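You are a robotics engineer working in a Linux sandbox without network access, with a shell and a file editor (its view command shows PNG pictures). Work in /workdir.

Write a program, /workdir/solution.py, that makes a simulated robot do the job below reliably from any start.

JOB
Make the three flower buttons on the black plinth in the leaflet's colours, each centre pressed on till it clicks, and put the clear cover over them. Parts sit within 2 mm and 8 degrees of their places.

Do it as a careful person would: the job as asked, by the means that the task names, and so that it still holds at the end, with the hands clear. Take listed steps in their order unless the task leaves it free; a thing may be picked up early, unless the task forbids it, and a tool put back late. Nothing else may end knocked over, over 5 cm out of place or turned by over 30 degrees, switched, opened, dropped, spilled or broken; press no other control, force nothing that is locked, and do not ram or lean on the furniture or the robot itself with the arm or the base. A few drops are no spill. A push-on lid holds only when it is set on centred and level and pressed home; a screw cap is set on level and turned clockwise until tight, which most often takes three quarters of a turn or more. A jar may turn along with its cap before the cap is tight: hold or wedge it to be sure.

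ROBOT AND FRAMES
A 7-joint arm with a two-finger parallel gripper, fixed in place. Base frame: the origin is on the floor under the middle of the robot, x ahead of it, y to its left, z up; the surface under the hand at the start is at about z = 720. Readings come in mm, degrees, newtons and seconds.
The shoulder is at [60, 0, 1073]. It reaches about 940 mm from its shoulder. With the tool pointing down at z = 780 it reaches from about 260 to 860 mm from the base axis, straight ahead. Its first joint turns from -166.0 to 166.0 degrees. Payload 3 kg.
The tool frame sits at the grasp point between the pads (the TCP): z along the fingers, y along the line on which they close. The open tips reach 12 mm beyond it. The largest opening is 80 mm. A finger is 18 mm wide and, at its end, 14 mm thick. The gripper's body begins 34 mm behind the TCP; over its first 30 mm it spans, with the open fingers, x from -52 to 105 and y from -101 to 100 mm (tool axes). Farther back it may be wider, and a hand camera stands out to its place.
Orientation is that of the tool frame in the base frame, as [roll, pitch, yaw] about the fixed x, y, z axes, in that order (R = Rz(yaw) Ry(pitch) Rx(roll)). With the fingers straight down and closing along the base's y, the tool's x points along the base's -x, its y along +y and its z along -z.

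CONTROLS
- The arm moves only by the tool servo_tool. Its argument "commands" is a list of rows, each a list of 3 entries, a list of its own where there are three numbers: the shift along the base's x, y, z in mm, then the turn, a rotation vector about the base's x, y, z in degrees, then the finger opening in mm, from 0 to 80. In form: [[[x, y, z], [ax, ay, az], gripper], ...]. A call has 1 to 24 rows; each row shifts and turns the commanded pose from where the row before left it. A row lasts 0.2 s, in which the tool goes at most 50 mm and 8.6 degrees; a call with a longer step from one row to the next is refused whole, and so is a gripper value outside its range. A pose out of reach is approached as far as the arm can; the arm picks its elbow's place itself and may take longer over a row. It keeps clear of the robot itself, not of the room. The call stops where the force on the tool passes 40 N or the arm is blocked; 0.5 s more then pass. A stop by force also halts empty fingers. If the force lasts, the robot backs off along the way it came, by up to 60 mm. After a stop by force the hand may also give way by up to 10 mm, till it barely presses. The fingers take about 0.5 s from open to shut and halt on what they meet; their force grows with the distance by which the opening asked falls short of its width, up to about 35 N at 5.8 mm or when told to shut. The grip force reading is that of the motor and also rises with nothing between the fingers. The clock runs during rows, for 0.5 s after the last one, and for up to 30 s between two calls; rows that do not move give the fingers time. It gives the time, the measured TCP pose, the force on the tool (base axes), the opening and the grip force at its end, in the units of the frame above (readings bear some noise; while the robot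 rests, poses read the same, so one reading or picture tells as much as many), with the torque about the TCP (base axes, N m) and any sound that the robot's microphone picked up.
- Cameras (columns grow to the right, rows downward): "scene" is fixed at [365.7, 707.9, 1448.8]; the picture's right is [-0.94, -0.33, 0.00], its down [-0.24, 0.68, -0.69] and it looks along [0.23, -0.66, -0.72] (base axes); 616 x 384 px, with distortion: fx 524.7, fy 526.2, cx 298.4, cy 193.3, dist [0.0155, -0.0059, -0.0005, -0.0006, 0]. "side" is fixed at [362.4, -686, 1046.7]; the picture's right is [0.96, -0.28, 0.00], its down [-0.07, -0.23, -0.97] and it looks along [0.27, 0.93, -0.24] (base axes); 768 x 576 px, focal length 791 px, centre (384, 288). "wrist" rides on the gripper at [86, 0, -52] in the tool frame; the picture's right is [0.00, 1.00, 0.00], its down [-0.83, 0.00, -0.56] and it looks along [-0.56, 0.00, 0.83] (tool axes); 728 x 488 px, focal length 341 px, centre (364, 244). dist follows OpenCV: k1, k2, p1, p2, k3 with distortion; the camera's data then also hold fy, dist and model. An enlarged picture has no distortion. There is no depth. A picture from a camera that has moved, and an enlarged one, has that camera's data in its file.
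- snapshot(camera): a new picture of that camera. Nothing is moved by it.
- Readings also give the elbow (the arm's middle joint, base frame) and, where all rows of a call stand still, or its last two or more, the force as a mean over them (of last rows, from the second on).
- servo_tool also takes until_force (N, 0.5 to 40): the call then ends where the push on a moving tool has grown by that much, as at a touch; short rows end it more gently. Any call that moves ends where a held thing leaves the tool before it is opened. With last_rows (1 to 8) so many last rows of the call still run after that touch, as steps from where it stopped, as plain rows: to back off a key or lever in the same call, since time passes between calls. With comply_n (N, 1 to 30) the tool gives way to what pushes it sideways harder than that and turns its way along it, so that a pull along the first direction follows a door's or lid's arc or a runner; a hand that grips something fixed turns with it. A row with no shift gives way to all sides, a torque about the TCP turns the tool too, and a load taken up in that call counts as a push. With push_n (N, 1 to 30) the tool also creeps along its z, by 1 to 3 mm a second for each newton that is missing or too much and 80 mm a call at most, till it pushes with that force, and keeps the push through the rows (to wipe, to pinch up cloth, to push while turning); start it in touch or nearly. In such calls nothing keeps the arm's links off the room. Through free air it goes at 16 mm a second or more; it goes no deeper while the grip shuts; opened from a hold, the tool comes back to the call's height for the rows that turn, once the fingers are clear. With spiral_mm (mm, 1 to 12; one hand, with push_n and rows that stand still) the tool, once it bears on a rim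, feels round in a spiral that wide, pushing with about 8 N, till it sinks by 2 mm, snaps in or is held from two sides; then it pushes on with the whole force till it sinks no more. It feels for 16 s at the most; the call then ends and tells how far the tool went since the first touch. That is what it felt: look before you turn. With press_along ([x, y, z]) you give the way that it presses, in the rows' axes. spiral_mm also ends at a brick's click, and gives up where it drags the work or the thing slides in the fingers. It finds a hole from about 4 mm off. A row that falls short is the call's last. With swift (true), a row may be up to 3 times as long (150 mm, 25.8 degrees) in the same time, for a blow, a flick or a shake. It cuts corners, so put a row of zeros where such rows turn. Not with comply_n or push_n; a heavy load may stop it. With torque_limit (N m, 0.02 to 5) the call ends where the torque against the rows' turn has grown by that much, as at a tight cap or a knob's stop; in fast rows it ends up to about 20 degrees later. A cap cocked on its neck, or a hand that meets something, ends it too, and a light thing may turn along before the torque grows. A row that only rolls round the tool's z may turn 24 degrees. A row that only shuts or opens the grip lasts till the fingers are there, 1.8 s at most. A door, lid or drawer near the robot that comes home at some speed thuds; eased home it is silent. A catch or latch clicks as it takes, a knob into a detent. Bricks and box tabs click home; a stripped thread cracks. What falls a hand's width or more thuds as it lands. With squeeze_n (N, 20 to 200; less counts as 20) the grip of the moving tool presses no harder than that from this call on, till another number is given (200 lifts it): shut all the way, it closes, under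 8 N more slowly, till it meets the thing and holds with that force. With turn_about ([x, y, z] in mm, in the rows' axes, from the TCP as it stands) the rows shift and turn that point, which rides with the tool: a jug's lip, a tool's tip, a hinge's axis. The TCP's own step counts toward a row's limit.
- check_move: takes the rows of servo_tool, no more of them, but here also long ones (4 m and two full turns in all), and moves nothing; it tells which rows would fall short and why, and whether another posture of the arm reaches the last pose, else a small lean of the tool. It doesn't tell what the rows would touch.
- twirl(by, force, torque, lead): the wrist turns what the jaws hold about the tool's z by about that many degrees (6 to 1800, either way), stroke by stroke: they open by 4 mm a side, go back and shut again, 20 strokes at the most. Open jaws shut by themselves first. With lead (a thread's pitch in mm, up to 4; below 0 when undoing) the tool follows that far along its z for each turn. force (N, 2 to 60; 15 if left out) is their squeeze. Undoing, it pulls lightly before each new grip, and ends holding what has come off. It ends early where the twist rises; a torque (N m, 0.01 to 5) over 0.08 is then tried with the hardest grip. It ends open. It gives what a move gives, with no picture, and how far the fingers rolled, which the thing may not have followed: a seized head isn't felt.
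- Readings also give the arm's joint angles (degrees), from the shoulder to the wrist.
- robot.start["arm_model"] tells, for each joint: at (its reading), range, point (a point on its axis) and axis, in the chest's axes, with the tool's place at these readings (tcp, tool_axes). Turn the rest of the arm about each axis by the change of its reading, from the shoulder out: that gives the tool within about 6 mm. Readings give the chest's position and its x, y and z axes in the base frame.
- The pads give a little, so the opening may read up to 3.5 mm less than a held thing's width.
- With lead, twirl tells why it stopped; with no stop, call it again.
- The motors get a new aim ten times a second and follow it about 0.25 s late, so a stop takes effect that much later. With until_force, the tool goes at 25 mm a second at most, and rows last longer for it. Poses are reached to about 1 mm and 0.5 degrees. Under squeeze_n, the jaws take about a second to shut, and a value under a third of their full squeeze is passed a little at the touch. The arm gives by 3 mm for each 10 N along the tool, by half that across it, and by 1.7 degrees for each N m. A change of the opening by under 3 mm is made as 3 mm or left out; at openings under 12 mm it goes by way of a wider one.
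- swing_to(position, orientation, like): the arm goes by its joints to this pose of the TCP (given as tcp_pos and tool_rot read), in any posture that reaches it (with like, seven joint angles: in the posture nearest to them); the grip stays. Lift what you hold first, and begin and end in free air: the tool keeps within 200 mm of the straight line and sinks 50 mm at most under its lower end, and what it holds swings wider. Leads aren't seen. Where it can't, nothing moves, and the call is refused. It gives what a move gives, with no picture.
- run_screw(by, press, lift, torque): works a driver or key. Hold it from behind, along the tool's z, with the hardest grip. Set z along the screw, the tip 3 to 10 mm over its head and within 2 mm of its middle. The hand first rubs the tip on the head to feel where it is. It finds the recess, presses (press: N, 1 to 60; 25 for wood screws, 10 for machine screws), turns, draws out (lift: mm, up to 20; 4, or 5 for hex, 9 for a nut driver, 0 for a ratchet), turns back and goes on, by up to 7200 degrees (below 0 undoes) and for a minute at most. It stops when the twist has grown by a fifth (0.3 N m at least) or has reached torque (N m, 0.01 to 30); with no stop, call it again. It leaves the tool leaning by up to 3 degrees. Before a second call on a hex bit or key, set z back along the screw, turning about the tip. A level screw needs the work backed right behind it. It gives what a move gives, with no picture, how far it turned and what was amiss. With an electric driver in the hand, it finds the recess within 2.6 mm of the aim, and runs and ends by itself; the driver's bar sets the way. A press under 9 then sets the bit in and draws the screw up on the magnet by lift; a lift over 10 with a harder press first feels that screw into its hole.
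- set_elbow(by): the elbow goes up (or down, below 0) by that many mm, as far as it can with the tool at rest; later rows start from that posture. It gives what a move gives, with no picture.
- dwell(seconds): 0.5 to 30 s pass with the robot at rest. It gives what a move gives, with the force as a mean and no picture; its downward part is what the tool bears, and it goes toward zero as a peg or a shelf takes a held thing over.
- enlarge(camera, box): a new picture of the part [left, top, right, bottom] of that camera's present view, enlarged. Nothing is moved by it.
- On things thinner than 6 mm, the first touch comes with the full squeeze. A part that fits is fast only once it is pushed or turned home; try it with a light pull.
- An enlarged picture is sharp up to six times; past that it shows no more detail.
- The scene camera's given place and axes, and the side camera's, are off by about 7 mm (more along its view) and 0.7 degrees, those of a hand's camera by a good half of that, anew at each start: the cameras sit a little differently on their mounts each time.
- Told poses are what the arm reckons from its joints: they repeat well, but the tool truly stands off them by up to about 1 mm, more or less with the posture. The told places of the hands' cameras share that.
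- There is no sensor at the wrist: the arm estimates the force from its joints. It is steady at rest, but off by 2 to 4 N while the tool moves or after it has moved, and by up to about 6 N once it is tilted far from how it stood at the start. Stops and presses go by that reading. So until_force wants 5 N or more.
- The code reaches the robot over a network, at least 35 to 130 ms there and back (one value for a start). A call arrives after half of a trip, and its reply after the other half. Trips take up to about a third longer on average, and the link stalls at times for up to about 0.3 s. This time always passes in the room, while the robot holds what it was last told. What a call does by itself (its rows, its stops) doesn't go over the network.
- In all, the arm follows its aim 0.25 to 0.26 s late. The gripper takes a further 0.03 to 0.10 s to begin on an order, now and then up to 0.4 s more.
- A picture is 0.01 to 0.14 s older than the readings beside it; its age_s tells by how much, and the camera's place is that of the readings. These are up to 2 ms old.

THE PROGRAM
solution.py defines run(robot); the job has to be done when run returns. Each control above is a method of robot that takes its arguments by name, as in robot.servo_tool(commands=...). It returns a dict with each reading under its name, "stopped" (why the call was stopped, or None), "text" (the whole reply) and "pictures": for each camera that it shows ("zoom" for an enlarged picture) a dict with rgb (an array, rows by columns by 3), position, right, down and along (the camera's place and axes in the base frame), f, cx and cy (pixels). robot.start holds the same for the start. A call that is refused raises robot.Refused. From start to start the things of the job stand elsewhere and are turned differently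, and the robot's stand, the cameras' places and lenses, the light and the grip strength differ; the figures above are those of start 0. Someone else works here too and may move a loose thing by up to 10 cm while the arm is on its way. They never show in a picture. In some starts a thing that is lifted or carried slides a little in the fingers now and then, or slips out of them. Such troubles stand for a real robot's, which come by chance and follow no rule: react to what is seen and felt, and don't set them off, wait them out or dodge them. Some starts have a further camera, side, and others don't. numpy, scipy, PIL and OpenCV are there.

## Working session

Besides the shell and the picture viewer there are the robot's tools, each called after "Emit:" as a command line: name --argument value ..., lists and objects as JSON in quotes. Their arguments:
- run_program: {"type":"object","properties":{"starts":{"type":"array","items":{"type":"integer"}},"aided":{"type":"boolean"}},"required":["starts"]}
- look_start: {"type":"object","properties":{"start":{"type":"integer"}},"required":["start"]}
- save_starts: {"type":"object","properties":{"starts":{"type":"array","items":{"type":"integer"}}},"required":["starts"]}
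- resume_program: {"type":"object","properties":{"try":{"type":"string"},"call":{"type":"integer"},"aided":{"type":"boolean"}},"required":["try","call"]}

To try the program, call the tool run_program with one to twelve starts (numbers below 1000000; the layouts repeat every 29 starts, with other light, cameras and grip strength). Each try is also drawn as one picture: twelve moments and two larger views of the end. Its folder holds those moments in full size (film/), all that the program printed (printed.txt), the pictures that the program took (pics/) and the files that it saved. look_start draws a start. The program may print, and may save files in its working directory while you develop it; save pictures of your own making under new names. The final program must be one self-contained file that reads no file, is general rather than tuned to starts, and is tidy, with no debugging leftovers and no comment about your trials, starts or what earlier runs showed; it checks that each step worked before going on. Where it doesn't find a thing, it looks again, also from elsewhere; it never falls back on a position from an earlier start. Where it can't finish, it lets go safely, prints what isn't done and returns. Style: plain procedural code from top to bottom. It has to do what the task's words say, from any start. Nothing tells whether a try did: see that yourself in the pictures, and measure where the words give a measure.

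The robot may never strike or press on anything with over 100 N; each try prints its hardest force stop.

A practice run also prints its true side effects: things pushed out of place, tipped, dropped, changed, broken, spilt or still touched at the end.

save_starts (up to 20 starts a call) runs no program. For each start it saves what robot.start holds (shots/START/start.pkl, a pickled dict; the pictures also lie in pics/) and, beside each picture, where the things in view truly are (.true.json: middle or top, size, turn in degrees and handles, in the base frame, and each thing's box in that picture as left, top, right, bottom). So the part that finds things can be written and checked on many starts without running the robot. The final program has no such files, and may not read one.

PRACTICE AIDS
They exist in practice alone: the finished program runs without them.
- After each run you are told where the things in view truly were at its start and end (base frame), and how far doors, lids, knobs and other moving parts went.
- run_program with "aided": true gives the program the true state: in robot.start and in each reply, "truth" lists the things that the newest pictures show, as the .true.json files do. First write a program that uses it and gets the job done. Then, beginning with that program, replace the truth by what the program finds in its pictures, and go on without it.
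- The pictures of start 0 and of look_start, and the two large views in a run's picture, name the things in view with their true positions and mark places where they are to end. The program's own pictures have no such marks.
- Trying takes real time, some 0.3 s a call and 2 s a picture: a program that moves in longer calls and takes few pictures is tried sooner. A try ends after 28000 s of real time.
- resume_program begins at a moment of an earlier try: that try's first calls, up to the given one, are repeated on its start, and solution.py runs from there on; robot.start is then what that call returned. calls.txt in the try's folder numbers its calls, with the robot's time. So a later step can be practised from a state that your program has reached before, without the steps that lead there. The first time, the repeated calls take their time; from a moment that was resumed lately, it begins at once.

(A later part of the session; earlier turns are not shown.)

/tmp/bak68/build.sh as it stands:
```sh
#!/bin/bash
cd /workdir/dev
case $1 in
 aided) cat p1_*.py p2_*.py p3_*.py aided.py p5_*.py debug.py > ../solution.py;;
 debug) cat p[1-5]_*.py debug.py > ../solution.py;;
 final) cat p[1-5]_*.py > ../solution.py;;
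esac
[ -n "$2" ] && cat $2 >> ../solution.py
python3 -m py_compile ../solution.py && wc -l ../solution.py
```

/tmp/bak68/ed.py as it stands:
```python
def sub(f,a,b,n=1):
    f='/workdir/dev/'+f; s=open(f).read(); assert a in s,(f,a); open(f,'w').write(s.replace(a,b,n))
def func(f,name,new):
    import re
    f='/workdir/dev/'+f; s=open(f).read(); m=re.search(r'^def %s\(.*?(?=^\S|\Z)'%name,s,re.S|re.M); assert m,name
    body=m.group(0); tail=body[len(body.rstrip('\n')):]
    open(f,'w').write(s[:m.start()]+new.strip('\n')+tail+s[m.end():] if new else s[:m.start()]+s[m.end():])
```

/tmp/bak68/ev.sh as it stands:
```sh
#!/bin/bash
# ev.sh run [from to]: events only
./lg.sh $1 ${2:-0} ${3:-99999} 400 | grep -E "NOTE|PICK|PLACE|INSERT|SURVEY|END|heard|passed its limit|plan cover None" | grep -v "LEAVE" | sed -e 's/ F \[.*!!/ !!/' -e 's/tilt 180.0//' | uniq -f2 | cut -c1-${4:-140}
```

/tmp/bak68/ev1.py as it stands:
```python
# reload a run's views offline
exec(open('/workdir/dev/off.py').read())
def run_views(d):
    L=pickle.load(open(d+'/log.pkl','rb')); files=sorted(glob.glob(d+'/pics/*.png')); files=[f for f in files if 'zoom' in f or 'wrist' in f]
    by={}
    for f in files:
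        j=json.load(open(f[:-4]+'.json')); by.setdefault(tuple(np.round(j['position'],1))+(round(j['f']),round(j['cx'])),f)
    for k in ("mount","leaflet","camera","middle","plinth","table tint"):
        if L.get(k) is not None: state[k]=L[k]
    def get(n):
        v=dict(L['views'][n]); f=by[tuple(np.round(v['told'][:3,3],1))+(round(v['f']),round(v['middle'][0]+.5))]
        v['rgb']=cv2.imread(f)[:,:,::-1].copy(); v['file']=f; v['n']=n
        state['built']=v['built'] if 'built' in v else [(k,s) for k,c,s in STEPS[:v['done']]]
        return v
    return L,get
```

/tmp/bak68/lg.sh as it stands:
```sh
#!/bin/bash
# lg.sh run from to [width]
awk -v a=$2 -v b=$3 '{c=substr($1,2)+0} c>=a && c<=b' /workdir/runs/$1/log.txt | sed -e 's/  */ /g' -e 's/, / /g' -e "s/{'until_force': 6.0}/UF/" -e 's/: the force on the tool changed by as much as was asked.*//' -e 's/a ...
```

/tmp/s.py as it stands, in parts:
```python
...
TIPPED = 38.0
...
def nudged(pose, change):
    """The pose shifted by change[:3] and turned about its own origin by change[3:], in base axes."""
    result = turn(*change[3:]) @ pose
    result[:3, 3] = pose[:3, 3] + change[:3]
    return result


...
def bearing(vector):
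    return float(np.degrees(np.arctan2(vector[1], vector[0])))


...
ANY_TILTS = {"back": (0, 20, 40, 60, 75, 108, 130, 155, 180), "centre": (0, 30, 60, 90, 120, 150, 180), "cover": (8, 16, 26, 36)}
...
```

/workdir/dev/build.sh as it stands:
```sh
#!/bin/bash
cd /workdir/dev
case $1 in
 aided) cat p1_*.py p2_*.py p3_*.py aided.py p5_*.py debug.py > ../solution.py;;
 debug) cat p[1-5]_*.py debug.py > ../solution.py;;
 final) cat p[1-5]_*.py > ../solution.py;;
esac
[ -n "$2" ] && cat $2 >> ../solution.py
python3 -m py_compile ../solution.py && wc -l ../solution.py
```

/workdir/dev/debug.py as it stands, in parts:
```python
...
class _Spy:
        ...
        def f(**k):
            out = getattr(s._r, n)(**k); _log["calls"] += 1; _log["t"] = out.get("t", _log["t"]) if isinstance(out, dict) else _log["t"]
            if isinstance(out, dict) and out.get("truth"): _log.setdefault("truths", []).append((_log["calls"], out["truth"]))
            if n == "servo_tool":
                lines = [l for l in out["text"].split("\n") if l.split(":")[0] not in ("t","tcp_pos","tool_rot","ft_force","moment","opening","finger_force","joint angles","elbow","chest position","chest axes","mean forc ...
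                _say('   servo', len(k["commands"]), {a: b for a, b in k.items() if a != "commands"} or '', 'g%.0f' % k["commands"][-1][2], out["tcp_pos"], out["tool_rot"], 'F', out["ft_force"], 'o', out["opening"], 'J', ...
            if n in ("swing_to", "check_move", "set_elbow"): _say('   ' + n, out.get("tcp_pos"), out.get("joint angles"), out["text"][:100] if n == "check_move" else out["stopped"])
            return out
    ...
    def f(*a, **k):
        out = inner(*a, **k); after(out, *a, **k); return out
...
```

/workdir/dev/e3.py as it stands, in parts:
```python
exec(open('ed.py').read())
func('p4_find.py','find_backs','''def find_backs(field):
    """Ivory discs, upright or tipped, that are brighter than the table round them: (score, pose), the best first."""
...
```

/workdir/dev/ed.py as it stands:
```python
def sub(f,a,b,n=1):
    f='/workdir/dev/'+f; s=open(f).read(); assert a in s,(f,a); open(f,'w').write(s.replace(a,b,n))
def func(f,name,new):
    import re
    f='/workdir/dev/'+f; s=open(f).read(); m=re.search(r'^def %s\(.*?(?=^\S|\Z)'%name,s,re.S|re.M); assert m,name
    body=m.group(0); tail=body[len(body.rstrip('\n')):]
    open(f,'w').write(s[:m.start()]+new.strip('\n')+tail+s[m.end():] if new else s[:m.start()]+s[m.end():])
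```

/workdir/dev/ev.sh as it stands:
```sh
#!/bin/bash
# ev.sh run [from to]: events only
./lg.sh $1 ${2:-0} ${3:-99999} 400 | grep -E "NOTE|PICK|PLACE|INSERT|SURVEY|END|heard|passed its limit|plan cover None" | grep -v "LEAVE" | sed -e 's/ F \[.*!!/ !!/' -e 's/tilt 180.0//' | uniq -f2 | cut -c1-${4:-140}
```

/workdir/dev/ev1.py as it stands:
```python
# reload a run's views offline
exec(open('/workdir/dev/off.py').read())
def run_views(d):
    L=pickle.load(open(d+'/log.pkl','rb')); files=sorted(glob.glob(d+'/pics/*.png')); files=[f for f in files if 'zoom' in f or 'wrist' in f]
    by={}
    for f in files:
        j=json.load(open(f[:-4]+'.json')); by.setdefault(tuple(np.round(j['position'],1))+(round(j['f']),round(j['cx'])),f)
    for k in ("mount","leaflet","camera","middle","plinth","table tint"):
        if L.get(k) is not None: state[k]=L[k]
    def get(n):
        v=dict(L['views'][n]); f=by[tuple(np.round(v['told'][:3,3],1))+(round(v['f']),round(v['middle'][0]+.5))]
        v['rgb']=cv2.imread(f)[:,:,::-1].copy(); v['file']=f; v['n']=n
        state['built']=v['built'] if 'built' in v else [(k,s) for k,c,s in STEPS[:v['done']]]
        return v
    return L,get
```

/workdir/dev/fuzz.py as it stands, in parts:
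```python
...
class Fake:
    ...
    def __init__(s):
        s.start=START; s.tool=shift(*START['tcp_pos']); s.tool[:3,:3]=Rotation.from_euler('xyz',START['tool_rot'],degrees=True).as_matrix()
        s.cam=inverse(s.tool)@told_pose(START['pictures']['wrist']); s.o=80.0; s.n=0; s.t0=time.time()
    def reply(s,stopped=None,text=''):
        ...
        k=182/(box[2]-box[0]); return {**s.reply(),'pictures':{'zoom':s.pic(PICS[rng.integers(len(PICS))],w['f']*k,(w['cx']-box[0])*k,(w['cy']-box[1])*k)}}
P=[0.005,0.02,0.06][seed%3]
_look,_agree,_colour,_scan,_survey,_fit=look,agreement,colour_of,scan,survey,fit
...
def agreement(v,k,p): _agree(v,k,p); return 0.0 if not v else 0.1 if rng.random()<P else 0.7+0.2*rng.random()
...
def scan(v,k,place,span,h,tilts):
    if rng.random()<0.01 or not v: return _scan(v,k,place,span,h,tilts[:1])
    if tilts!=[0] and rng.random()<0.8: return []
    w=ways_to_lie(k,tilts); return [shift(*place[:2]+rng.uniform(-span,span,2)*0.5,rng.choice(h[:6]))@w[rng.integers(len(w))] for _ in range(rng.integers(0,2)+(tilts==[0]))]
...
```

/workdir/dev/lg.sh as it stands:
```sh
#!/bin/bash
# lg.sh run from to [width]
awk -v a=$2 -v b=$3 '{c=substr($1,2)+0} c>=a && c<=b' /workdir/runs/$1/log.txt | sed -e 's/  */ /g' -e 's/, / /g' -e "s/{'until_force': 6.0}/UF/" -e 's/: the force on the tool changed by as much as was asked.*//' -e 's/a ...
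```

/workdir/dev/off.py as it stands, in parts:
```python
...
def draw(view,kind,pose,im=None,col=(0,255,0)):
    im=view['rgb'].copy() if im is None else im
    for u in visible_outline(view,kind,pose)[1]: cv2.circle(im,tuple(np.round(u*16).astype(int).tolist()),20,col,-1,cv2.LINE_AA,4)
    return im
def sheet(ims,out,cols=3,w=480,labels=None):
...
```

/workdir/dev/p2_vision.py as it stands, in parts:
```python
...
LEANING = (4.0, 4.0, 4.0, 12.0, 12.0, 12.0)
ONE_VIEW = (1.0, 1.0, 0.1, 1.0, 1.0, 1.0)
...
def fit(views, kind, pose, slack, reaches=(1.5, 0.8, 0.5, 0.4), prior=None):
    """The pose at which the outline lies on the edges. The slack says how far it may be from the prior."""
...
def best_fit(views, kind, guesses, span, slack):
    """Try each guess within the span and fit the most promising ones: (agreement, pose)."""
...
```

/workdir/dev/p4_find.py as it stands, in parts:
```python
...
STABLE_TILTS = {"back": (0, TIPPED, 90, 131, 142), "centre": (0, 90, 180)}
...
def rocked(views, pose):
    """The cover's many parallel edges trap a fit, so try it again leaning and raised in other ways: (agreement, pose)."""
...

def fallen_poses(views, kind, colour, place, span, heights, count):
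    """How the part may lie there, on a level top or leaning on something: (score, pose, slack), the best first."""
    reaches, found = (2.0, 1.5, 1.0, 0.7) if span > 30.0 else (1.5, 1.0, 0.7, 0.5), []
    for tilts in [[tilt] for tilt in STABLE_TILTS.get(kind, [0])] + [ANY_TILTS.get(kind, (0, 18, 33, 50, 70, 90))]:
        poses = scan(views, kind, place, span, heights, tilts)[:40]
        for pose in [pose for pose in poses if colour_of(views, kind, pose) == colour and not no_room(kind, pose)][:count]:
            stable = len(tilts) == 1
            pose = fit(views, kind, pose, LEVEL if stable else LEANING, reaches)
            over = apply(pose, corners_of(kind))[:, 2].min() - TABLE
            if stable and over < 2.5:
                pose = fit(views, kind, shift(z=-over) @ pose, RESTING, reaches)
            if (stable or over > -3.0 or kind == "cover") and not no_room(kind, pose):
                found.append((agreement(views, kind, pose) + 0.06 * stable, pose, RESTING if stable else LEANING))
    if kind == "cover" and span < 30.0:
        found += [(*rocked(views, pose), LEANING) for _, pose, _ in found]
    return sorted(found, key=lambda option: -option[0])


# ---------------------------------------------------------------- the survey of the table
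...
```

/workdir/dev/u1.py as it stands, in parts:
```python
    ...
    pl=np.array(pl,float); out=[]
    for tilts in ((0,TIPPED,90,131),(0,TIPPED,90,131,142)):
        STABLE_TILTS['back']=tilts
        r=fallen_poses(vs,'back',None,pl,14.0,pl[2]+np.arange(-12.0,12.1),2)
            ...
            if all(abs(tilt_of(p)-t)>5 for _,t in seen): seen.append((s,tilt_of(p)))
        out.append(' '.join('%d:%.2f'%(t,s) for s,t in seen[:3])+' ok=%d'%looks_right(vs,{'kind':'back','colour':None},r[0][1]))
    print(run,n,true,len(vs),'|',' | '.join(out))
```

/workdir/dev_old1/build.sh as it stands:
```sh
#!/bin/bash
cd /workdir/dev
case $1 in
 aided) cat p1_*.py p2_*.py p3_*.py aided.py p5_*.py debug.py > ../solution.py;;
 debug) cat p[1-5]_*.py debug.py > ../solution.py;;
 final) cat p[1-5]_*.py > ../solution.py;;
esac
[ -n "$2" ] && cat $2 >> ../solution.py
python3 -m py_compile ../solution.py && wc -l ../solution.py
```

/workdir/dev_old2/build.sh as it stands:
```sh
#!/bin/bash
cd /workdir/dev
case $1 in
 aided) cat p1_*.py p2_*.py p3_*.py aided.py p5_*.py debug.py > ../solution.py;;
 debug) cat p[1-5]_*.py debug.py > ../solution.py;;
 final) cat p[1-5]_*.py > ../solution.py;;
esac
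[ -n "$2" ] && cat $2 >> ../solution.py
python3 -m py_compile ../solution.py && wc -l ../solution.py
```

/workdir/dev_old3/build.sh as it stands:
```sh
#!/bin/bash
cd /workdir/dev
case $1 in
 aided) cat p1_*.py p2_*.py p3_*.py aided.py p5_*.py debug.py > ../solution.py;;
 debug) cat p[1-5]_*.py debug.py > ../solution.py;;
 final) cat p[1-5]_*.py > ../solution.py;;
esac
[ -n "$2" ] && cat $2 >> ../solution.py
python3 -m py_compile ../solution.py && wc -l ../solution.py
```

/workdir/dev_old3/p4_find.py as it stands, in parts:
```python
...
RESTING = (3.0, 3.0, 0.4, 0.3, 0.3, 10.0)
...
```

```bash
cd /workdir/dev; sed -i 's/P=\[0.005,0.02,0.06\]\[seed%3\]/P=[0.04,0.09,0.16][seed%3]/' fuzz.py; (for s in $(seq 13 40); do OMP_NUM_THREADS=1 python3 fuzz.py $s 70 | grep -v "Not done"; done > /tmp/f1.txt 2>&1 &) ; for s in $(seq 41 68); do OMP_NUM_THREADS=1 python3 fuzz.py $s 70 | grep -v "Not done"; done > /tmp/f2.txt 2>&1; sleep 60; cat /tmp/f1.txt /tmp/f2.txt | tr '\n' ';'
```

```text
Still running in the background as job /tmp/bash_jobs.1000/632a03bde6cc (pid 17719).
```

```bash
cat /tmp/f1.txt /tmp/f2.txt | tr '\n' ';'
```

```text
13 time 11 635;14 ended 1 332;15 ended 13 353;16 CRASH 324 add_part:618 | locate:88 | survey:60 | survey:387 | colour_of:52 TypeError("'NoneType' object is not subscriptable");17 time 1 319;18 time 12 532;19 ended 12 1070;20 time 1 361;21 ended 13 487;22 CRASH 149 add_part:618 | locate:88 | survey:60 | survey:387 | colour_of:52 TypeError("'NoneType' object is not subscriptable");23 time 2 306;24 ended 13 450;25 time 11 667;26 time 6 908;27 ended 13 421;28 time 10 588;29 time 11 912;30 ended 13 385;31 ended 0 159;32 time 1 272;33 time 11 477;34 time 10 635;35 time 8 602;36 ended 13 553;37 time 11 807;38 time 2 367;39 ended 13 537;41 time 2 335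;42 ended 13 590;43 time 11 744;44 CRASH 197 add_part:618 | locate:88 | survey:60 | survey:387 | colour_of:52 TypeError("'NoneType' object is not subscriptable");45 ended 13 373;46 time 11 952;47 time 1 197;48 ended 13 567;49 ended 8 625;50 time 3 329;51 ended 13 882;52 time 10 863;53 time 8 683;54 ended 13 513;55 time 9 717;56 time 2 491;57 ended 13 542;58 time 11 649;59 CRASH 818 add_part:618 | locate:88 | survey:60 | survey:387 | colour_of:52 TypeError("'NoneType' object is not subscriptable");60 ended 13 466;61 time 10 691;62 time 2 289;63 ended 13 560;64 time 12 881;65 time 0 311;66 time 10 432;
```

```bash
kill -- -$(cat /tmp/bash_jobs.1000/632a03bde6cc/pid) 2>/dev/null; pkill -f fuzz.py; cd /workdir/dev; sed -n 52p fuzz.py | cut -c1-120; ./build.sh debug /tmp/xtu.py
```

```text
    return out if f is None or rng.random()<P else f.f_locals['thing']['colour'] if 'thing' in f.f_locals else f.f_local
2109 ../solution.py
```

Emit:
run_program --starts '[177,184,185,186]' --aided true

```text
start 177: the program ran to its end; ended at 1077 s after 679 calls; force stops 1, the hardest at 40 N; side effects: none; picture: runs/077_start177/film.png
truly, at the start (base frame, mm): sample plinth middle [698.0, 102.0, 733.0], turned -91.0 degrees; button back middle [697.0, -130.0, 730.0], turned 171.0 degrees; large orange petal ring middle [715.0, 322.0, 742.0], turned -87.0 degrees; small white petal ring middle [794.0, 257.0, 742.0], turned -56.0 degrees; button back middle [595.0, 30.0, 730.0], turned -75.0 degrees; large pink petal ring middle [790.0, 326.0, 742.0], turned -70.0 degrees; small yellow petal ring middle [645.0, 248.0, 742.0], turned -39.0 degrees; button back middle [591.0, -21.0, 730.0], turned -40.0 degrees; large green petal ring middle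 [641.0, 318.0, 742.0], turned -53.0 degrees; small red petal ring middle [720.0, 253.0, 742.0], turned -22.0 degrees; clear cover middle [806.0, 85.0, 737.0], turned -95.0 degrees; button centre middle [474.0, 92.0, 725.0], turned 80.0 degrees; button centre middle [550.0, 34.0, 725.0], turned 68.0 degrees; button centre middle [694.0, -112.0, 725.0], turned -66.0 degrees; peg board middle [717.0, 289.0, 733.0], turned -87.0 degrees
truly, at the end (base frame, mm): sample plinth middle [669.0, 93.0, 733.0], turned -90.0 degrees; button back middle [669.0, 38.0, 751.0], turned -104.0 degrees; large orange petal ring middle [669.0, 147.0, 751.0], turned -90.0 degrees; small white petal ring middle [670.0, 149.0, 754.0], turned 18.0 degrees; button back middle [669.0, 93.0, 751.0], turned -44.0 degrees; large pink petal ring middle [669.0, 92.0, 751.0], turned -91.0 degrees; small yellow petal ring middle [669.0, 94.0, 754.0], turned 17.0 degrees; button back middle [669.0, 148.0, 751.0], turned -27.0 degrees; large green petal ring middle [670.0, 37.0, 751.0], turned -18.0 degrees; small red petal ring middle [670.0, 38.0, 754.0], turned 18.0 degrees; clear cover middle [669.0, 93.0, 757.0], turned -90.0 degrees; button centre middle [669.0, 148.0, 761.0], turned 78.0 degrees; button centre middle [669.0, 38.0, 761.0], turned 74.0 degrees; button centre middle [669.0, 93.0, 761.0], turned 12.0 degrees; parts rail middle [715.0, -45.0, 729.0], turned 0.0 degrees; green sieve middle [630.0, -207.0, 734.0], turned -81.0 degrees

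start 184: the program ran to its end; ended at 2171 s after 816 calls; force stops 0; side effects: none; picture: runs/077_start184/film.png
truly, at the start (base frame, mm): sample plinth middle [634.0, 115.0, 733.0], turned -96.0 degrees; button back middle [807.0, 0.0, 730.0], turned 0.0 degrees; large orange petal ring middle [575.0, 373.0, 742.0], turned -77.0 degrees; small white petal ring middle [664.0, 323.0, 742.0], turned -46.0 degrees; button back middle [732.0, -82.0, 730.0], turned -83.0 degrees; large pink petal ring middle [648.0, 391.0, 742.0], turned -60.0 degrees; small yellow petal ring middle [519.0, 288.0, 742.0], turned -29.0 degrees; button back middle [511.0, 13.0, 730.0], turned 143.0 degrees; large green petal ring middle [503.0, 356.0, 742.0], turned -43.0 degrees; small red petal ring middle [592.0, 306.0, 742.0], turned -12.0 degrees; clear cover middle [761.0, 152.0, 737.0], turned -77.0 degrees; button centre middle [816.0, -146.0, 725.0], turned 70.0 degrees; button centre middle [549.0, 158.0, 725.0], turned 136.0 degrees; button centre middle [710.0, 13.0, 725.0], turned 129.0 degrees; green sieve middle [580.0, -207.0, 734.0], turned -81.0 degrees; parts rail middle [665.0, -45.0, 729.0], turned 0.0 degrees
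truly, at the end (base frame, mm): sample plinth middle [634.0, 115.0, 733.0], turned -96.0 degrees; button back middle [628.0, 60.0, 751.0], turned 15.0 degrees; large orange petal ring middle [707.0, 163.0, 721.0], turned -94.0 degrees; small white petal ring middle [475.0, 116.0, 721.0], turned -54.0 degrees; button back middle [634.0, 114.0, 751.0], turned 7.0 degrees; large pink petal ring middle [634.0, 114.0, 751.0], turned -24.0 degrees; small yellow petal ring middle [519.0, 288.0, 742.0], turned -29.0 degrees; button back middle [717.0, 153.0, 730.0], turned 51.0 degrees; large green petal ring middle [629.0, 59.0, 751.0], turned -24.0 degrees; small red petal ring middle [592.0, 306.0, 742.0], turned -12.0 degrees; clear cover middle [761.0, 152.0, 737.0], turned -77.0 degrees; button centre middle [816.0, -146.0, 725.0], turned 70.0 degrees; button centre middle [549.0, 158.0, 725.0], turned 136.0 degrees; button centre middle [710.0, 13.0, 725.0], turned 129.0 degrees; parts rail middle [665.0, -45.0, 729.0], turned 0.0 degrees; green sieve middle [580.0, -207.0, 734.0], turned -81.0 degrees
Not done: button 1: back
Not done: button 1: large orange ring
Not done: button 1: small white ring
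Not done: button 2: small yellow ring
Not done: button 3: small red ring
Not done: button 1: centre
Not done: button 2: centre
Not done: button 3: centre
Not done: the cover

start 185: the program ran to its end; ended at 2076 s after 787 calls; force stops 0; side effects: none; picture: runs/077_start185/film.png
truly, at the start (base frame, mm): sample plinth middle [467.0, -66.0, 733.0], turned 90.0 degrees; button back middle [523.0, -206.0, 730.0], turned 104.0 degrees; large orange petal ring middle [607.0, 188.0, 742.0], turned -128.0 degrees; small white petal ring middle [624.0, 87.0, 742.0], turned -97.0 degrees; button back middle [682.0, -170.0, 730.0], turned -17.0 degrees; large pink petal ring middle [666.0, 142.0, 742.0], turned -111.0 degrees; small yellow petal ring middle [505.0, 178.0, 742.0], turned -80.0 degrees; button back middle [647.0, 14.0, 730.0], turned 65.0 degrees; large green petal ring middle [548.0, 234.0, 742.0], turned -94.0 degrees; small red petal ring middle [565.0, 133.0, 742.0], turned -63.0 degrees; clear cover middle [771.0, 7.0, 737.0], turned -93.0 degrees; button centre middle [658.0, -69.0, 725.0], turned 131.0 degrees; button centre middle [779.0, -209.0, 725.0], turned -63.0 degrees; button centre middle [653.0, -23.0, 725.0], turned -97.0 degrees; green sieve middle [580.0, -307.0, 734.0], turned -81.0 degrees; orange sieve middle [580.0, -427.0, 734.0], turned -96.0 degrees
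truly, at the end (base frame, mm): sample plinth middle [467.0, -66.0, 733.0], turned 90.0 degrees; button back middle [469.0, -181.0, 730.0], turned -79.0 degrees; large orange petal ring middle [466.0, -196.0, 721.0], turned -162.0 degrees; small white petal ring middle [408.0, 147.0, 721.0], turned 111.0 degrees; button back middle [466.0, -10.0, 751.0], turned 83.0 degrees; large pink petal ring middle [466.0, -64.0, 751.0], turned 163.0 degrees; small yellow petal ring middle [505.0, 178.0, 742.0], turned -79.0 degrees; button back middle [467.0, -65.0, 751.0], turned -30.0 degrees; large green petal ring middle [465.0, -10.0, 751.0], turned 163.0 degrees; small red petal ring middle [565.0, 133.0, 742.0], turned -62.0 degrees; clear cover middle [771.0, 7.0, 737.0], turned -93.0 degrees; button centre middle [658.0, -69.0, 725.0], turned 131.0 degrees; button centre middle [779.0, -209.0, 725.0], turned -63.0 degrees; button centre middle [653.0, -23.0, 725.0], turned -97.0 degrees; parts rail middle [722.0, -140.0, 729.0], turned -2.0 degrees; green sieve middle [580.0, -307.0, 734.0], turned -81.0 degrees
Not done: button 1: back
Not done: button 1: large orange ring
Not done: button 1: small white ring
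Not done: button 2: small yellow ring
Not done: button 3: small red ring
Not done: button 1: centre
Not done: button 2: centre
Not done: button 3: centre
Not done: the cover

start 186: the program ran to its end; ended at 778 s after 564 calls; force stops 0; side effects: none; picture: runs/077_start186/film.png
truly, at the start (base frame, mm): sample plinth middle [652.0, 124.0, 733.0], turned -86.0 degrees; button back middle [527.0, -23.0, 730.0], turned -112.0 degrees; large orange petal ring middle [653.0, 388.0, 742.0], turned -91.0 degrees; small white petal ring middle [728.0, 318.0, 742.0], turned -60.0 degrees; button back middle [798.0, -12.0, 730.0], turned 161.0 degrees; large pink petal ring middle [729.0, 388.0, 742.0], turned -74.0 degrees; small yellow petal ring middle [578.0, 320.0, 742.0], turned -43.0 degrees; button back middle [576.0, 101.0, 730.0], turned 71.0 degrees; large green petal ring middle [579.0, 390.0, 742.0], turned -57.0 degrees; small red petal ring middle [653.0, 319.0, 742.0], turned -26.0 degrees; clear cover middle [765.0, 112.0, 737.0], turned -97.0 degrees; button centre middle [736.0, -99.0, 725.0], turned 137.0 degrees; button centre middle [497.0, 122.0, 725.0], turned -173.0 degrees; button centre middle [506.0, 18.0, 725.0], turned -169.0 degrees
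truly, at the end (base frame, mm): sample plinth middle [652.0, 124.0, 733.0], turned -86.0 degrees; button back middle [648.0, 179.0, 751.0], turned -63.0 degrees; large orange petal ring middle [648.0, 177.0, 751.0], turned -86.0 degrees; small white petal ring middle [648.0, 178.0, 754.0], turned -50.0 degrees; button back middle [656.0, 69.0, 751.0], turned -168.0 degrees; large pink petal ring middle [653.0, 123.0, 751.0], turned -14.0 degrees; small yellow petal ring middle [653.0, 124.0, 754.0], turned 22.0 degrees; button back middle [652.0, 124.0, 751.0], turned 74.0 degrees; large green petal ring middle [657.0, 69.0, 751.0], turned -8.0 degrees; small red petal ring middle [657.0, 69.0, 754.0], turned 28.0 degrees; clear cover middle [651.0, 124.0, 757.0], turned -86.0 degrees; button centre middle [648.0, 179.0, 761.0], turned -148.0 degrees; button centre middle [656.0, 69.0, 761.0], turned 171.0 degrees; button centre middle [652.0, 124.0, 761.0], turned -152.0 degrees; parts rail middle [665.0, -45.0, 729.0], turned 0.0 degrees; green sieve middle [580.0, -207.0, 734.0], turned -81.0 degrees
```

```bash
cd /workdir/dev; python3 sm.py 077 | cut -c1-200; for r in 184 185; do ./ev.sh 077_start$r 130 99999 140 | grep -E "NOTE" | head -8; done;  ./lg.sh 077_start184 186 215 120 | grep -v " s[0-9]" | head -6; ./lg.sh 077_start185 186 220 120 | grep -v " s[0-9]" | head -8; ./ev.sh 077_start177 170 99999 130 | grep -E "NOTE|!!|SURV" | head -30
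```

```text
077_start177 L3 done 13 cpu 204 t1077 snaps3 BAD large pink(-0,0,0 y1 t180) +0 | 45:surv 201:THROW 219:ASIDE 219:place-small 234:S+ 234:APART 248:S+ 265:ASIDE 265:TURN 281:S+ 297:ASIDE 297:TURN 313:S+
077_start184 L10 done 4 cpu 689 t2171 snaps0 BAD large orange(-2,68,-30 y2 t180) small white(70,-159,-33 y6 t0) small yellow(-160,-133,-12 y31 t0) +6 | 146:THROW 163:ASIDE 163:place-small 178:S+ 178:A
077_start185 L11 done 4 cpu 653 t2076 snaps0 BAD back(-60,-2,-21 y0 t118) large orange(-75,-0,-30 y36 t180) small white(267,59,-33 y15 t180) +6 | 148:THROW 164:SLIP 166:ASIDE 166:place-small 180:S+ 18
077_start186 L12 done 13 cpu 110 t778 snaps3 OK13 y6 | 100:THROW 122:ASIDE 122:place-large 122:APART 136:S+ 175:S+ 247:SLIP 249:place-small 263:S+ 331:TWIST 334:FLOWER- 346:FINISH- 348:FINISH+ 414:TWI
[146 224s] NOTE THROW small 0 [ 0. 34. 0.] [([634.0 114.0 751.0] 7.0 0)]
[163 249s] NOTE ASIDE small [473.83 116.56 723.91] yaw 18.0 tilt 0.0
[178 289s] NOTE SEARCH+ large [708.07 163.65 721.64] yaw 51.7 tilt 179.9 TRUE [([707.0 163.0 721.0] -94.0 180)]
[178 289s] NOTE APART 0
[206 378s] NOTE SEARCH- back [708.07 163.65 721.64] yaw 51.7 tilt 179.9 TRUE [([717.0 153.0 730.0] 51.0 118)]
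[222 423s] NOTE INSP-back
[249 505s] NOTE SEARCH- back [473. 117. 729.] yaw 0.0 tilt 0.0 TRUE [([634.0 114.0 751.0] 7.0 0)]
[264 548s] NOTE INSP-back
[148 229s] NOTE THROW small 0 [-34. 0. 0.] [([469.0 -181.0 730.0] -79.0 118)]
[164 251s] NOTE LOST [('back' None 0)] [418.76 134.77 784.86]
[166 254s] NOTE ASIDE small [418.76 134.77 784.86] yaw 0.0 tilt 0.0
[180 294s] NOTE SEARCH+ large [ 467.57 -195.66 720.77] yaw 53.9 tilt 179.9 TRUE [([466.0 -196.0 721.0] -162.0 180)]
[180 294s] NOTE APART 0
[208 382s] NOTE SEARCH- back [ 467.57 -195.66 720.77] yaw 53.9 tilt 179.9 TRUE [([469.0 -181.0 730.0] -79.0 118)]
[224 426s] NOTE INSP-back
[251 508s] NOTE SEARCH- back [408. 146. 729.] yaw 0.0 tilt 0.0 TRUE [([466.0 -10.0 751.0] 83.0 0)]
[192 336s] looks_right back 0.60 [718.18 152.63 731.83] yaw 49.8 tilt 111.8 | tool [21.81 -0.92 76.84] yaw 81.9 tilt 68.
[192 336s] looks_right back 0.45 [717.22 151.86 731.83] yaw 49.2 tilt 109.8 | tool [20.57 -0.06 75.34] yaw -177.0 tilt 7
[192 336s] looks_right back 0.54 [717.06 151.36 731.83] yaw 49.5 tilt 110.2 | tool [18.47 -0.59 77. ] yaw -77.4 tilt 69.
[199 357s] looks_right back 0.47 [718.68 152.51 730.39] yaw 59.2 tilt 131.2 | tool [ 4.56 1.88 91.63] yaw 73.6 tilt 48.6
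[199 357s] looks_right back 0.37 [717.9 153.21 730.4 ] yaw 59.0 tilt 130.8 | tool [ 20.54 -13.33 91.69] yaw 174.0 tilt 4
[199 357s] looks_right back 0.50 [716.95 152.27 730.39] yaw 59.3 tilt 130.8 | tool [31.77 5.29 91.88] yaw -85.8 tilt 49.
[194 340s] looks_right back 0.43 [ 469.39 -180.41 730. ] yaw -2.0 tilt 131.2 | tool [17.64 -1.98 78.13] yaw 101.1 tilt 4
[194 340s] looks_right back 0.33 [ 469.43 -180.48 730. ] yaw -2.1 tilt 131.0 | tool [21.38 -0.79 76.28] yaw -159.0 tilt 
[194 340s] looks_right back 0.35 [ 469.53 -180.38 730. ] yaw -2.0 tilt 131.4 | tool [19.34 1.05 76.48] yaw -59.1 tilt 48
[201 362s] looks_right back 0.52 [ 560.42 -300.96 736.76] yaw -74.5 tilt 89.3 | tool [ 2.95 8.12 83.13] yaw 164.3 tilt 9
[201 362s] looks_right back 0.22 [ 560.27 -300.75 736.75] yaw -79.4 tilt 89.6 | tool [ 15.27 -16.22 84.87] yaw -87.0 til
[201 362s] looks_right back 0.33 [ 560.37 -299.96 736.75] yaw -77.5 tilt 89.4 | tool [34.95 -1.69 84.89] yaw 5.8 tilt 90
[208 382s] looks_right back 0.23 [ 424.21 -114.16 735.04] yaw -84.2 tilt 90.0 | tool [30.86 0.78 79.01] yaw -171.9 tilt 
[208 382s] looks_right back 0.10 [ 424.16 -115.97 735.05] yaw -87.9 tilt 90.4 | tool [17.68 9.49 78.92] yaw -72.1 tilt 8
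[201 301s] NOTE THROW small 1 [ 0. -34. 0.] [([669.0 38.0 751.0] -100.0 0)]
[219 326s] NOTE ASIDE small [565.26 258.86 723.85] yaw 48.0 tilt 0.0
[234 364s] NOTE SEARCH+ large [597.73 96.59 722.49] yaw 38.1 tilt 179.8 TRUE [([597.0 97.0 721.0] -178.0 180)]
[234 364s] NOTE APART 1
[248 411s] NOTE SEARCH+ back [592.71 95.02 731.21] yaw -141.7 tilt 142.0 TRUE [([594.0 95.0 729.0] -110.0 143)]
[265 442s] NOTE ASIDE back [570.88 -40.13 733.13] yaw -67.9 tilt 82.5
[265 442s] NOTE TURN back [570.88 -40.13 733.13] yaw -67.9 tilt 82.5
[281 486s] NOTE SEARCH+ back [573.06 -39.4 732.18] yaw -63.8 tilt 89.7 TRUE [([574.0 -39.0 732.0] -65.0 90)]
[297 517s] NOTE ASIDE back [570.91 -40.33 732.38] yaw -33.4 tilt 28.8
[297 517s] NOTE TURN back [570.91 -40.33 732.38] yaw -33.4 tilt 28.8
[313 561s] NOTE SEARCH+ back [568.35 -40.84 729.33] yaw -6.2 tilt 0.2 TRUE [([569.0 -41.0 730.0] -59.0 0)]
[344 632s] NOTE SEARCH+ large [596.98 97.79 722.4 ] yaw 40.8 tilt 179.9 TRUE [([596.0 98.0 721.0] -176.0 180)]
[356 650s] NOTE TURN large [597.08 97.45 722.85] yaw 40.5 tilt 179.8
[374 700s] NOTE SEARCH+ large [604.61 115.28 722.46] yaw 38.8 tilt 0.1 TRUE [([604.0 115.0 721.0] -177.0 180)]
[383 720s] s3 g0 [604.3 113.6 733.1] [180.0 4.9 165.0] !! stopped in row 1: the force on the tool passed its limit at 40 N (the re
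[410 778s] NOTE SEARCH+ small [565.4 259.45 722.26] yaw 48.2 tilt 0.3 TRUE [([567.0 259.0 721.0] -24.0 0)]
[462 851s] NOTE TWIST 0
[465 855s] NOTE FLOWER- 0
[476 870s] NOTE FINISH- large
[478 872s] NOTE FINISH+ large
[505 901s] s1 g0 [668.4 148.2 769.7] [-179.9 0.2 -164.7] !! stops so far: 1 the hardest at 40 N
[535 936s] s1 g0 [668.8 93.6 769.2] [-179.9 0.1 -174.6] !! stops so far: 1 the hardest at 40 N
[549 955s] NOTE TWIST 2
[552 959s] NOTE FLOWER- 2
[562 973s] NOTE FINISH- large
[564 976s] NOTE FINISH+ large
[588 1001s] s1 g0 [668.5 38.4 768.5] [179.9 0.0 -172.1] !! stops so far: 1 the hardest at 40 N
[634 1066s] NOTE DOWN True
```

```bash
cd /workdir/dev; cat > u2.py <<'E'
exec(open('/workdir/dev/ev1.py').read())
T=lambda p: np.degrees(np.arccos(np.clip(p[2,2],-1,1)))
ims=[];labs=[]
for run,n,pl in [('077_start184',192,[717,153,731]),('077_start185',194,[469,-181,731])]:
    L,get=run_views('/workdir/runs/'+run); vs=[get(k) for k in sorted(L['views']) if n-4<=k<=n]
    pl=np.array(pl,float)
    for tilts in ([118],ANY_TILTS['back']):
        ps=scan(vs,'back',pl,14.0,pl[2]+np.arange(-12.0,12.1),tilts)[:3]
        for p in ps:
            q=fit(vs,'back',p,LEANING,(1.5,1.0,0.7,0.5)); print(run,len(tilts),p[:3,3],'%.0f'%T(p),'->',q[:3,3],'%.0f way %.0f'%(T(q),bearing(q[:3,2])),'%.2f'%agreement(vs,'back',q),['%.2f'%best_fit([v],'back',[q],1.0,ONE_VIEW)[0] for v in vs])
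        if len(tilts)==1:
            q=fit(vs,'back',ps[0],LEANING,(1.5,1.0,0.7,0.5)); ims+=[draw(v,'back',q) for v in vs]
sheet(ims,'m.png',3,500)
E
python3 u2.py
```

```text
077_start184 1 [717.7  151.59 731.  ] 118 -> [717.43 151.83 731.55] 117 way 124 0.53 ['0.82', '0.79', '0.76']
077_start184 1 [714.66 156.75 743.  ] 118 -> [714.8  156.9  742.74] 117 way 125 0.18 ['0.59', '-0.01', '0.02']
077_start184 1 [709.73 154.41 721.  ] 118 -> [709.69 154.65 720.97] 118 way -162 0.18 ['0.23', '0.22', '0.23']
077_start184 9 [717.23 151.36 732.  ] 108 -> [717.33 151.49 731.79] 110 way 126 0.45 ['0.60', '0.45', '0.55']
077_start184 9 [709.73 151.59 719.  ] 20 -> [709.99 151.57 720.77] 20 way 76 0.36 ['0.22', '0.50', '0.32']
077_start184 9 [712.78 152.53 721.  ] 130 -> [712.9  152.57 721.8 ] 130 way 128 0.27 ['0.13', '0.28', '0.55']
077_start185 1 [ 469.7  -179.59  730.  ] 118 -> [ 469.48 -179.59  729.53] 119 way -93 0.70 ['0.65', '0.72', '0.74']
077_start185 1 [ 469.   -174.67  740.  ] 118 -> [ 468.44 -175.18  740.31] 117 way -91 0.26 ['0.44', '0.20', '0.23']
077_start185 1 [ 463.84 -174.67  740.  ] 118 -> [ 463.55 -174.72  740.87] 118 way -80 0.21 ['0.36', '0.14', '0.40']
077_start185 9 [ 469.94 -180.3   730.  ] 108 -> [ 469.81 -180.32  730.22] 105 way -90 0.39 ['0.33', '0.25', '0.68']
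077_start185 9 [ 469.   -174.91  741.  ] 108 -> [ 468.38 -174.4   741.09] 110 way -92 0.30 ['0.37', '0.45', '0.14']
077_start185 9 [ 464.31 -174.2   740.  ] 108 -> [ 464.09 -174.17  740.88] 109 way -91 0.28 ['0.33', '0.48', '0.26']
```

View /workdir/dev/m.png

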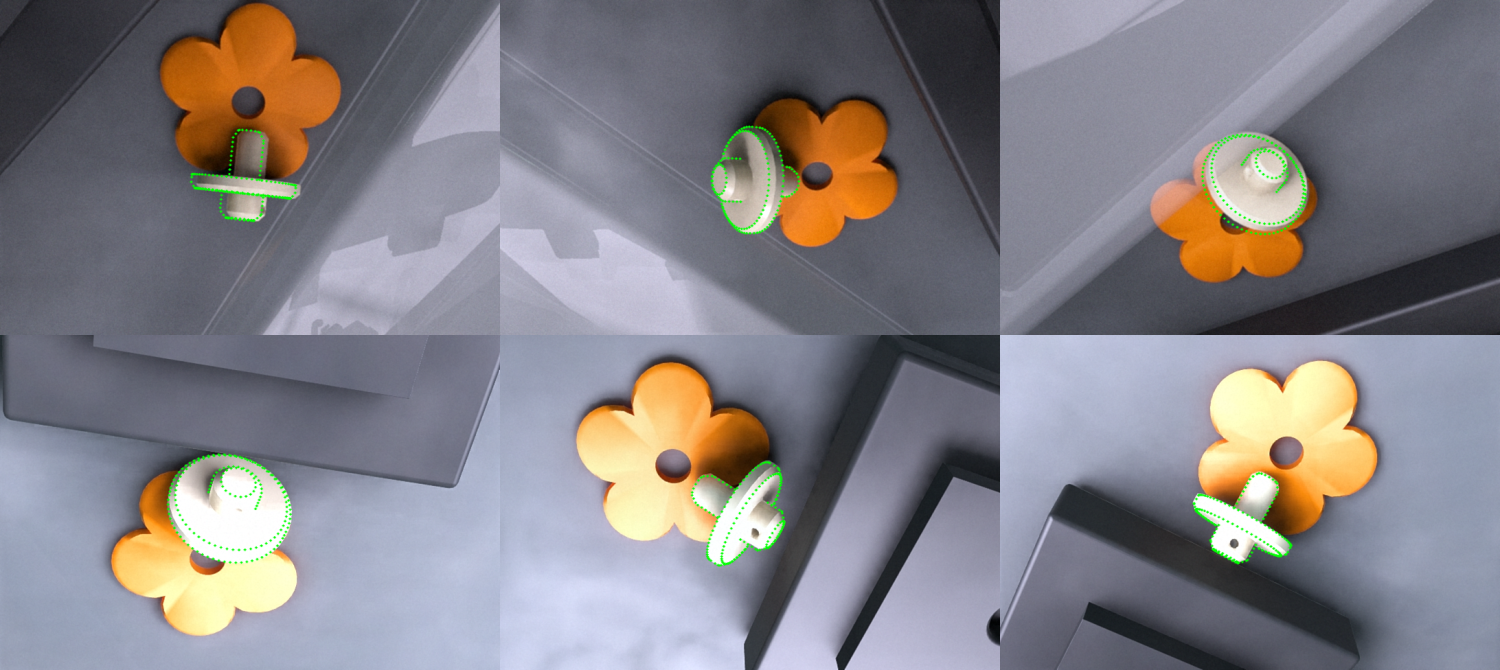

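```bash
cd /workdir/dev; python3 - <<'E'
exec(open('ed.py').read())
sub('p4_find.py', '''def fallen_poses(views''', '''def tipped(views, pose):
    """A back's two rims trap a fit, so try it again leaning in other ways: (agreement, pose)."""
    changes = product([0.0], [0.0], (-1.0, 0.0, 1.0), range(-15, 16, 5), range(-15, 16, 5), [0.0])
    return best_fit(views, "back", [nudged(pose, change) for change in changes], 2.0, LEANING)


def fallen_poses(views''')
sub('p4_find.py', '''        found += [(*rocked(views, pose), LEANING) for _, pose, _ in found]
''', '''        found += [(*rocked(views, pose), LEANING) for _, pose, _ in found]
    if kind == "back" and span < 30.0:
        found += [(*tipped(views, pose), LEANING) for _, pose, slack in found if slack == LEANING]
''')
s=open('u1.py').read()
s=s.replace("cases=[","cases=[('077_start184',192,[717,153,731],118),('077_start185',194,[469,-181,731],118),('077_start177',248,[593,95,731],142),('077_start177',281,[573,-39,732],90),('077_start177',313,[568,-41,729],0),('075_start183',379,[512,124,755],0),('075_start181',288,[614,257,756],0),('074_start175',493,[448,240,729],0),('067_start147',62,[761,124,750],0),('067_start147',87,[815,107,756],0),('067_start148',62,[592,30,728],0),('049_start98',45,[467,-121,751],0),")
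s=s.replace("for tilts in ((0,TIPPED,90,131),(0,TIPPED,90,131,142)):","for tilts in ((0,TIPPED,90,131,142),):")
s=s.replace("+' ok=%d'","+' stable=%d t=%.0f'%(r[0][2]==RESTING,time.time()-t0)+' ok=%d'").replace("        STABLE_TILTS['back']=tilts","        t0=time.time()")
open('u1.py','w').write(s)
E
python3 u1.py
```

```text
077_start184 192 118 3 | 117:0.53 109:0.45 130:0.38 stable=0 t=7 ok=1
077_start185 194 118 3 | 118:0.70 131:0.42 105:0.39 stable=0 t=8 ok=1
077_start177 248 142 3 | 141:0.77 37:0.61 131:0.45 stable=1 t=7 ok=1
077_start177 281 90 3 | 91:0.67 78:0.32 0:0.28 stable=0 t=6 ok=1
077_start177 313 0 3 | 0:0.75 142:0.36 130:0.33 stable=1 t=6 ok=1
075_start183 379 0 3 | 0:0.87 37:0.52 142:0.43 stable=1 t=6 ok=1
075_start181 288 0 3 | 0:0.85 37:0.50 13:0.43 stable=1 t=6 ok=1
074_start175 493 0 3 | 0:0.55 142:0.32 130:0.29 stable=1 t=6 ok=1
067_start147 62 0 3 | 0:0.89 37:0.53 142:0.42 stable=1 t=6 ok=1
067_start147 87 0 3 | 0:0.89 38:0.50 131:0.42 stable=1 t=6 ok=1
067_start148 62 0 3 | 0:0.81 141:0.42 130:0.37 stable=1 t=6 ok=1
049_start98 45 0 3 | 0:0.80 37:0.49 141:0.41 stable=1 t=6 ok=1
076_start177 218 142 3 | 142:0.82 37:0.51 131:0.47 stable=1 t=8 ok=1
076_start184 200 142 3 | 141:0.58 35:0.51 131:0.45 stable=1 t=6 ok=1
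074_start177 329 142 3 | 142:0.84 37:0.58 130:0.48 stable=1 t=6 ok=1
074_start177 413 142 3 | 142:0.85 38:0.58 148:0.57 stable=1 t=6 ok=1
074_start177 481 38 3 | 37:0.75 131:0.40 142:0.40 stable=1 t=6 ok=1
074_start177 444 131 3 | 131:0.80 38:0.49 141:0.46 stable=1 t=7 ok=1
073_start172 42 38 3 | 37:0.77 142:0.44 131:0.31 stable=1 t=6 ok=1
073_start172 180 38 3 | 37:0.87 142:0.39 131:0.36 stable=1 t=7 ok=1
073_start173 65 38 3 | 32:0.55 37:0.54 141:0.34 stable=0 t=6 ok=1
075_start182 557 131 3 | 131:0.79 38:0.45 141:0.42 stable=1 t=7 ok=1
075_start182 589 38 3 | 37:0.88 131:0.34 0:0.33 stable=1 t=7 ok=1
075_start182 525 180 3 | 178:0.78 0:0.73 37:0.51 stable=0 t=7 ok=1
045_start74 143 38 3 | 38:0.72 0:0.35 90:0.23 stable=0 t=7 ok=1
045_start74 110 131 3 | 131:0.64 142:0.37 38:0.36 stable=1 t=7 ok=1
```

```bash
cd /workdir/dev; for f in ../runs/0[3-7]*/log.txt; do grep -A1 "shading" $f | grep -v "^--" | sed -e 's/  */ /g' | paste - - | grep "TRUE \[(" | awk -v f=$(basename $(dirname $f)) '{n=split($0,a," "); print f, $9, substr($4,1,6), a[n]}'; done | tr -d ')]' > /tmp/sh.txt; python3 - <<'E'
rows=[l.split() for l in open('/tmp/sh.txt')]
for kind in ('large','small'):
    for name,test in (('up',lambda t:t<90),('down',lambda t:t>=90)):
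        v=sorted((float(r[2]),r[0][:3]+'_'+r[0][9:]) for r in rows if len(r)==4 and r[1]==kind and r[2]!='None' and r[3].isdigit() and test(int(r[3])))
        print(kind,name,len(v),' '.join('%.3f(%s)'%x for x in (v[:7] if name=='up' else v[-9:])))
E
```

```text
large up 56 0.016(032_50) 0.017(034_51) 0.018(036_58) 0.019(034_56) 0.019(034_56) 0.020(044_74) 0.020(038_71)
large down 24 0.006(033_54) 0.008(077_185) 0.010(074_177) 0.013(074_177) 0.013(077_184) 0.014(074_177) 0.015(077_177) 0.015(077_177) 0.017(077_177)
small up 101 -0.010(044_74) -0.001(049_91) -0.000(049_91) -0.000(049_91) -0.000(049_91) -0.000(049_91) -0.000(049_91)
small down 24 0.002(032_47) 0.002(032_47) 0.003(032_47) 0.003(034_57) 0.004(032_47) 0.004(032_47) 0.005(034_57) 0.008(034_57) 0.019(034_57)
```

```bash
cd /workdir/dev; ./build.sh debug /tmp/xtu.py
```

```text
2117 ../solution.py
```

Emit:
run_program --starts '[184,185]' --aided true

```text
start 184: the program ran to its end; ended at 1211 s after 731 calls; force stops 0; side effects: none; picture: runs/078_start184/film.png
truly, at the start (base frame, mm): sample plinth middle [634.0, 115.0, 733.0], turned -96.0 degrees; button back middle [807.0, 0.0, 730.0], turned 0.0 degrees; large orange petal ring middle [575.0, 373.0, 742.0], turned -77.0 degrees; small white petal ring middle [664.0, 323.0, 742.0], turned -46.0 degrees; button back middle [732.0, -82.0, 730.0], turned -83.0 degrees; large pink petal ring middle [648.0, 391.0, 742.0], turned -60.0 degrees; small yellow petal ring middle [519.0, 288.0, 742.0], turned -29.0 degrees; button back middle [511.0, 13.0, 730.0], turned 143.0 degrees; large green petal ring middle [503.0, 356.0, 742.0], turned -43.0 degrees; small red petal ring middle [592.0, 306.0, 742.0], turned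 -12.0 degrees; clear cover middle [761.0, 152.0, 737.0], turned -77.0 degrees; button centre middle [816.0, -146.0, 725.0], turned 70.0 degrees; button centre middle [549.0, 158.0, 725.0], turned 136.0 degrees; button centre middle [710.0, 13.0, 725.0], turned 129.0 degrees; green sieve middle [580.0, -207.0, 734.0], turned -81.0 degrees; parts rail middle [665.0, -45.0, 729.0], turned 0.0 degrees
truly, at the end (base frame, mm): sample plinth middle [634.0, 115.0, 733.0], turned -96.0 degrees; button back middle [634.0, 115.0, 751.0], turned 10.0 degrees; large orange petal ring middle [638.0, 170.0, 751.0], turned 121.0 degrees; small white petal ring middle [639.0, 169.0, 754.0], turned 11.0 degrees; button back middle [639.0, 169.0, 751.0], turned 57.0 degrees; large pink petal ring middle [635.0, 114.0, 751.0], turned -22.0 degrees; small yellow petal ring middle [634.0, 115.0, 754.0], turned 14.0 degrees; button back middle [628.0, 60.0, 751.0], turned 150.0 degrees; large green petal ring middle [628.0, 60.0, 751.0], turned -24.0 degrees; small red petal ring middle [628.0, 61.0, 754.0], turned 12.0 degrees; clear cover middle [633.0, 115.0, 757.0], turned 84.0 degrees; button centre middle [639.0, 169.0, 761.0], turned 93.0 degrees; button centre middle [628.0, 60.0, 761.0], turned 125.0 degrees; button centre middle [634.0, 115.0, 761.0], turned 81.0 degrees; parts rail middle [665.0, -45.0, 729.0], turned 0.0 degrees; green sieve middle [580.0, -207.0, 734.0], turned -81.0 degrees

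start 185: the program ran to its end; ended at 1172 s after 742 calls; force stops 0; side effects: none; picture: runs/078_start185/film.png
truly, at the start (base frame, mm): sample plinth middle [467.0, -66.0, 733.0], turned 90.0 degrees; button back middle [523.0, -206.0, 730.0], turned 104.0 degrees; large orange petal ring middle [607.0, 188.0, 742.0], turned -128.0 degrees; small white petal ring middle [624.0, 87.0, 742.0], turned -97.0 degrees; button back middle [682.0, -170.0, 730.0], turned -17.0 degrees; large pink petal ring middle [666.0, 142.0, 742.0], turned -111.0 degrees; small yellow petal ring middle [505.0, 178.0, 742.0], turned -80.0 degrees; button back middle [647.0, 14.0, 730.0], turned 65.0 degrees; large green petal ring middle [548.0, 234.0, 742.0], turned -94.0 degrees; small red petal ring middle [565.0, 133.0, 742.0], turned -63.0 degrees; clear cover middle [771.0, 7.0, 737.0], turned -93.0 degrees; button centre middle [658.0, -69.0, 725.0], turned 131.0 degrees; button centre middle [779.0, -209.0, 725.0], turned -63.0 degrees; button centre middle [653.0, -23.0, 725.0], turned -97.0 degrees; green sieve middle [580.0, -307.0, 734.0], turned -81.0 degrees; orange sieve middle [580.0, -427.0, 734.0], turned -96.0 degrees
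truly, at the end (base frame, mm): sample plinth middle [467.0, -66.0, 733.0], turned 90.0 degrees; button back middle [467.0, -121.0, 751.0], turned -157.0 degrees; large orange petal ring middle [467.0, -121.0, 751.0], turned -54.0 degrees; small white petal ring middle [466.0, -120.0, 754.0], turned -162.0 degrees; button back middle [467.0, -11.0, 751.0], turned 99.0 degrees; large pink petal ring middle [466.0, -65.0, 751.0], turned 163.0 degrees; small yellow petal ring middle [467.0, -66.0, 754.0], turned -162.0 degrees; button back middle [467.0, -66.0, 751.0], turned -28.0 degrees; large green petal ring middle [466.0, -10.0, 751.0], turned 162.0 degrees; small red petal ring middle [467.0, -11.0, 754.0], turned -162.0 degrees; clear cover middle [468.0, -65.0, 757.0], turned 90.0 degrees; button centre middle [467.0, -66.0, 761.0], turned 132.0 degrees; button centre middle [467.0, -11.0, 761.0], turned -115.0 degrees; button centre middle [467.0, -121.0, 761.0], turned -69.0 degrees; peg board middle [587.0, 162.0, 733.0], turned -128.0 degrees; parts rail middle [722.0, -140.0, 729.0], turned -2.0 degrees
```

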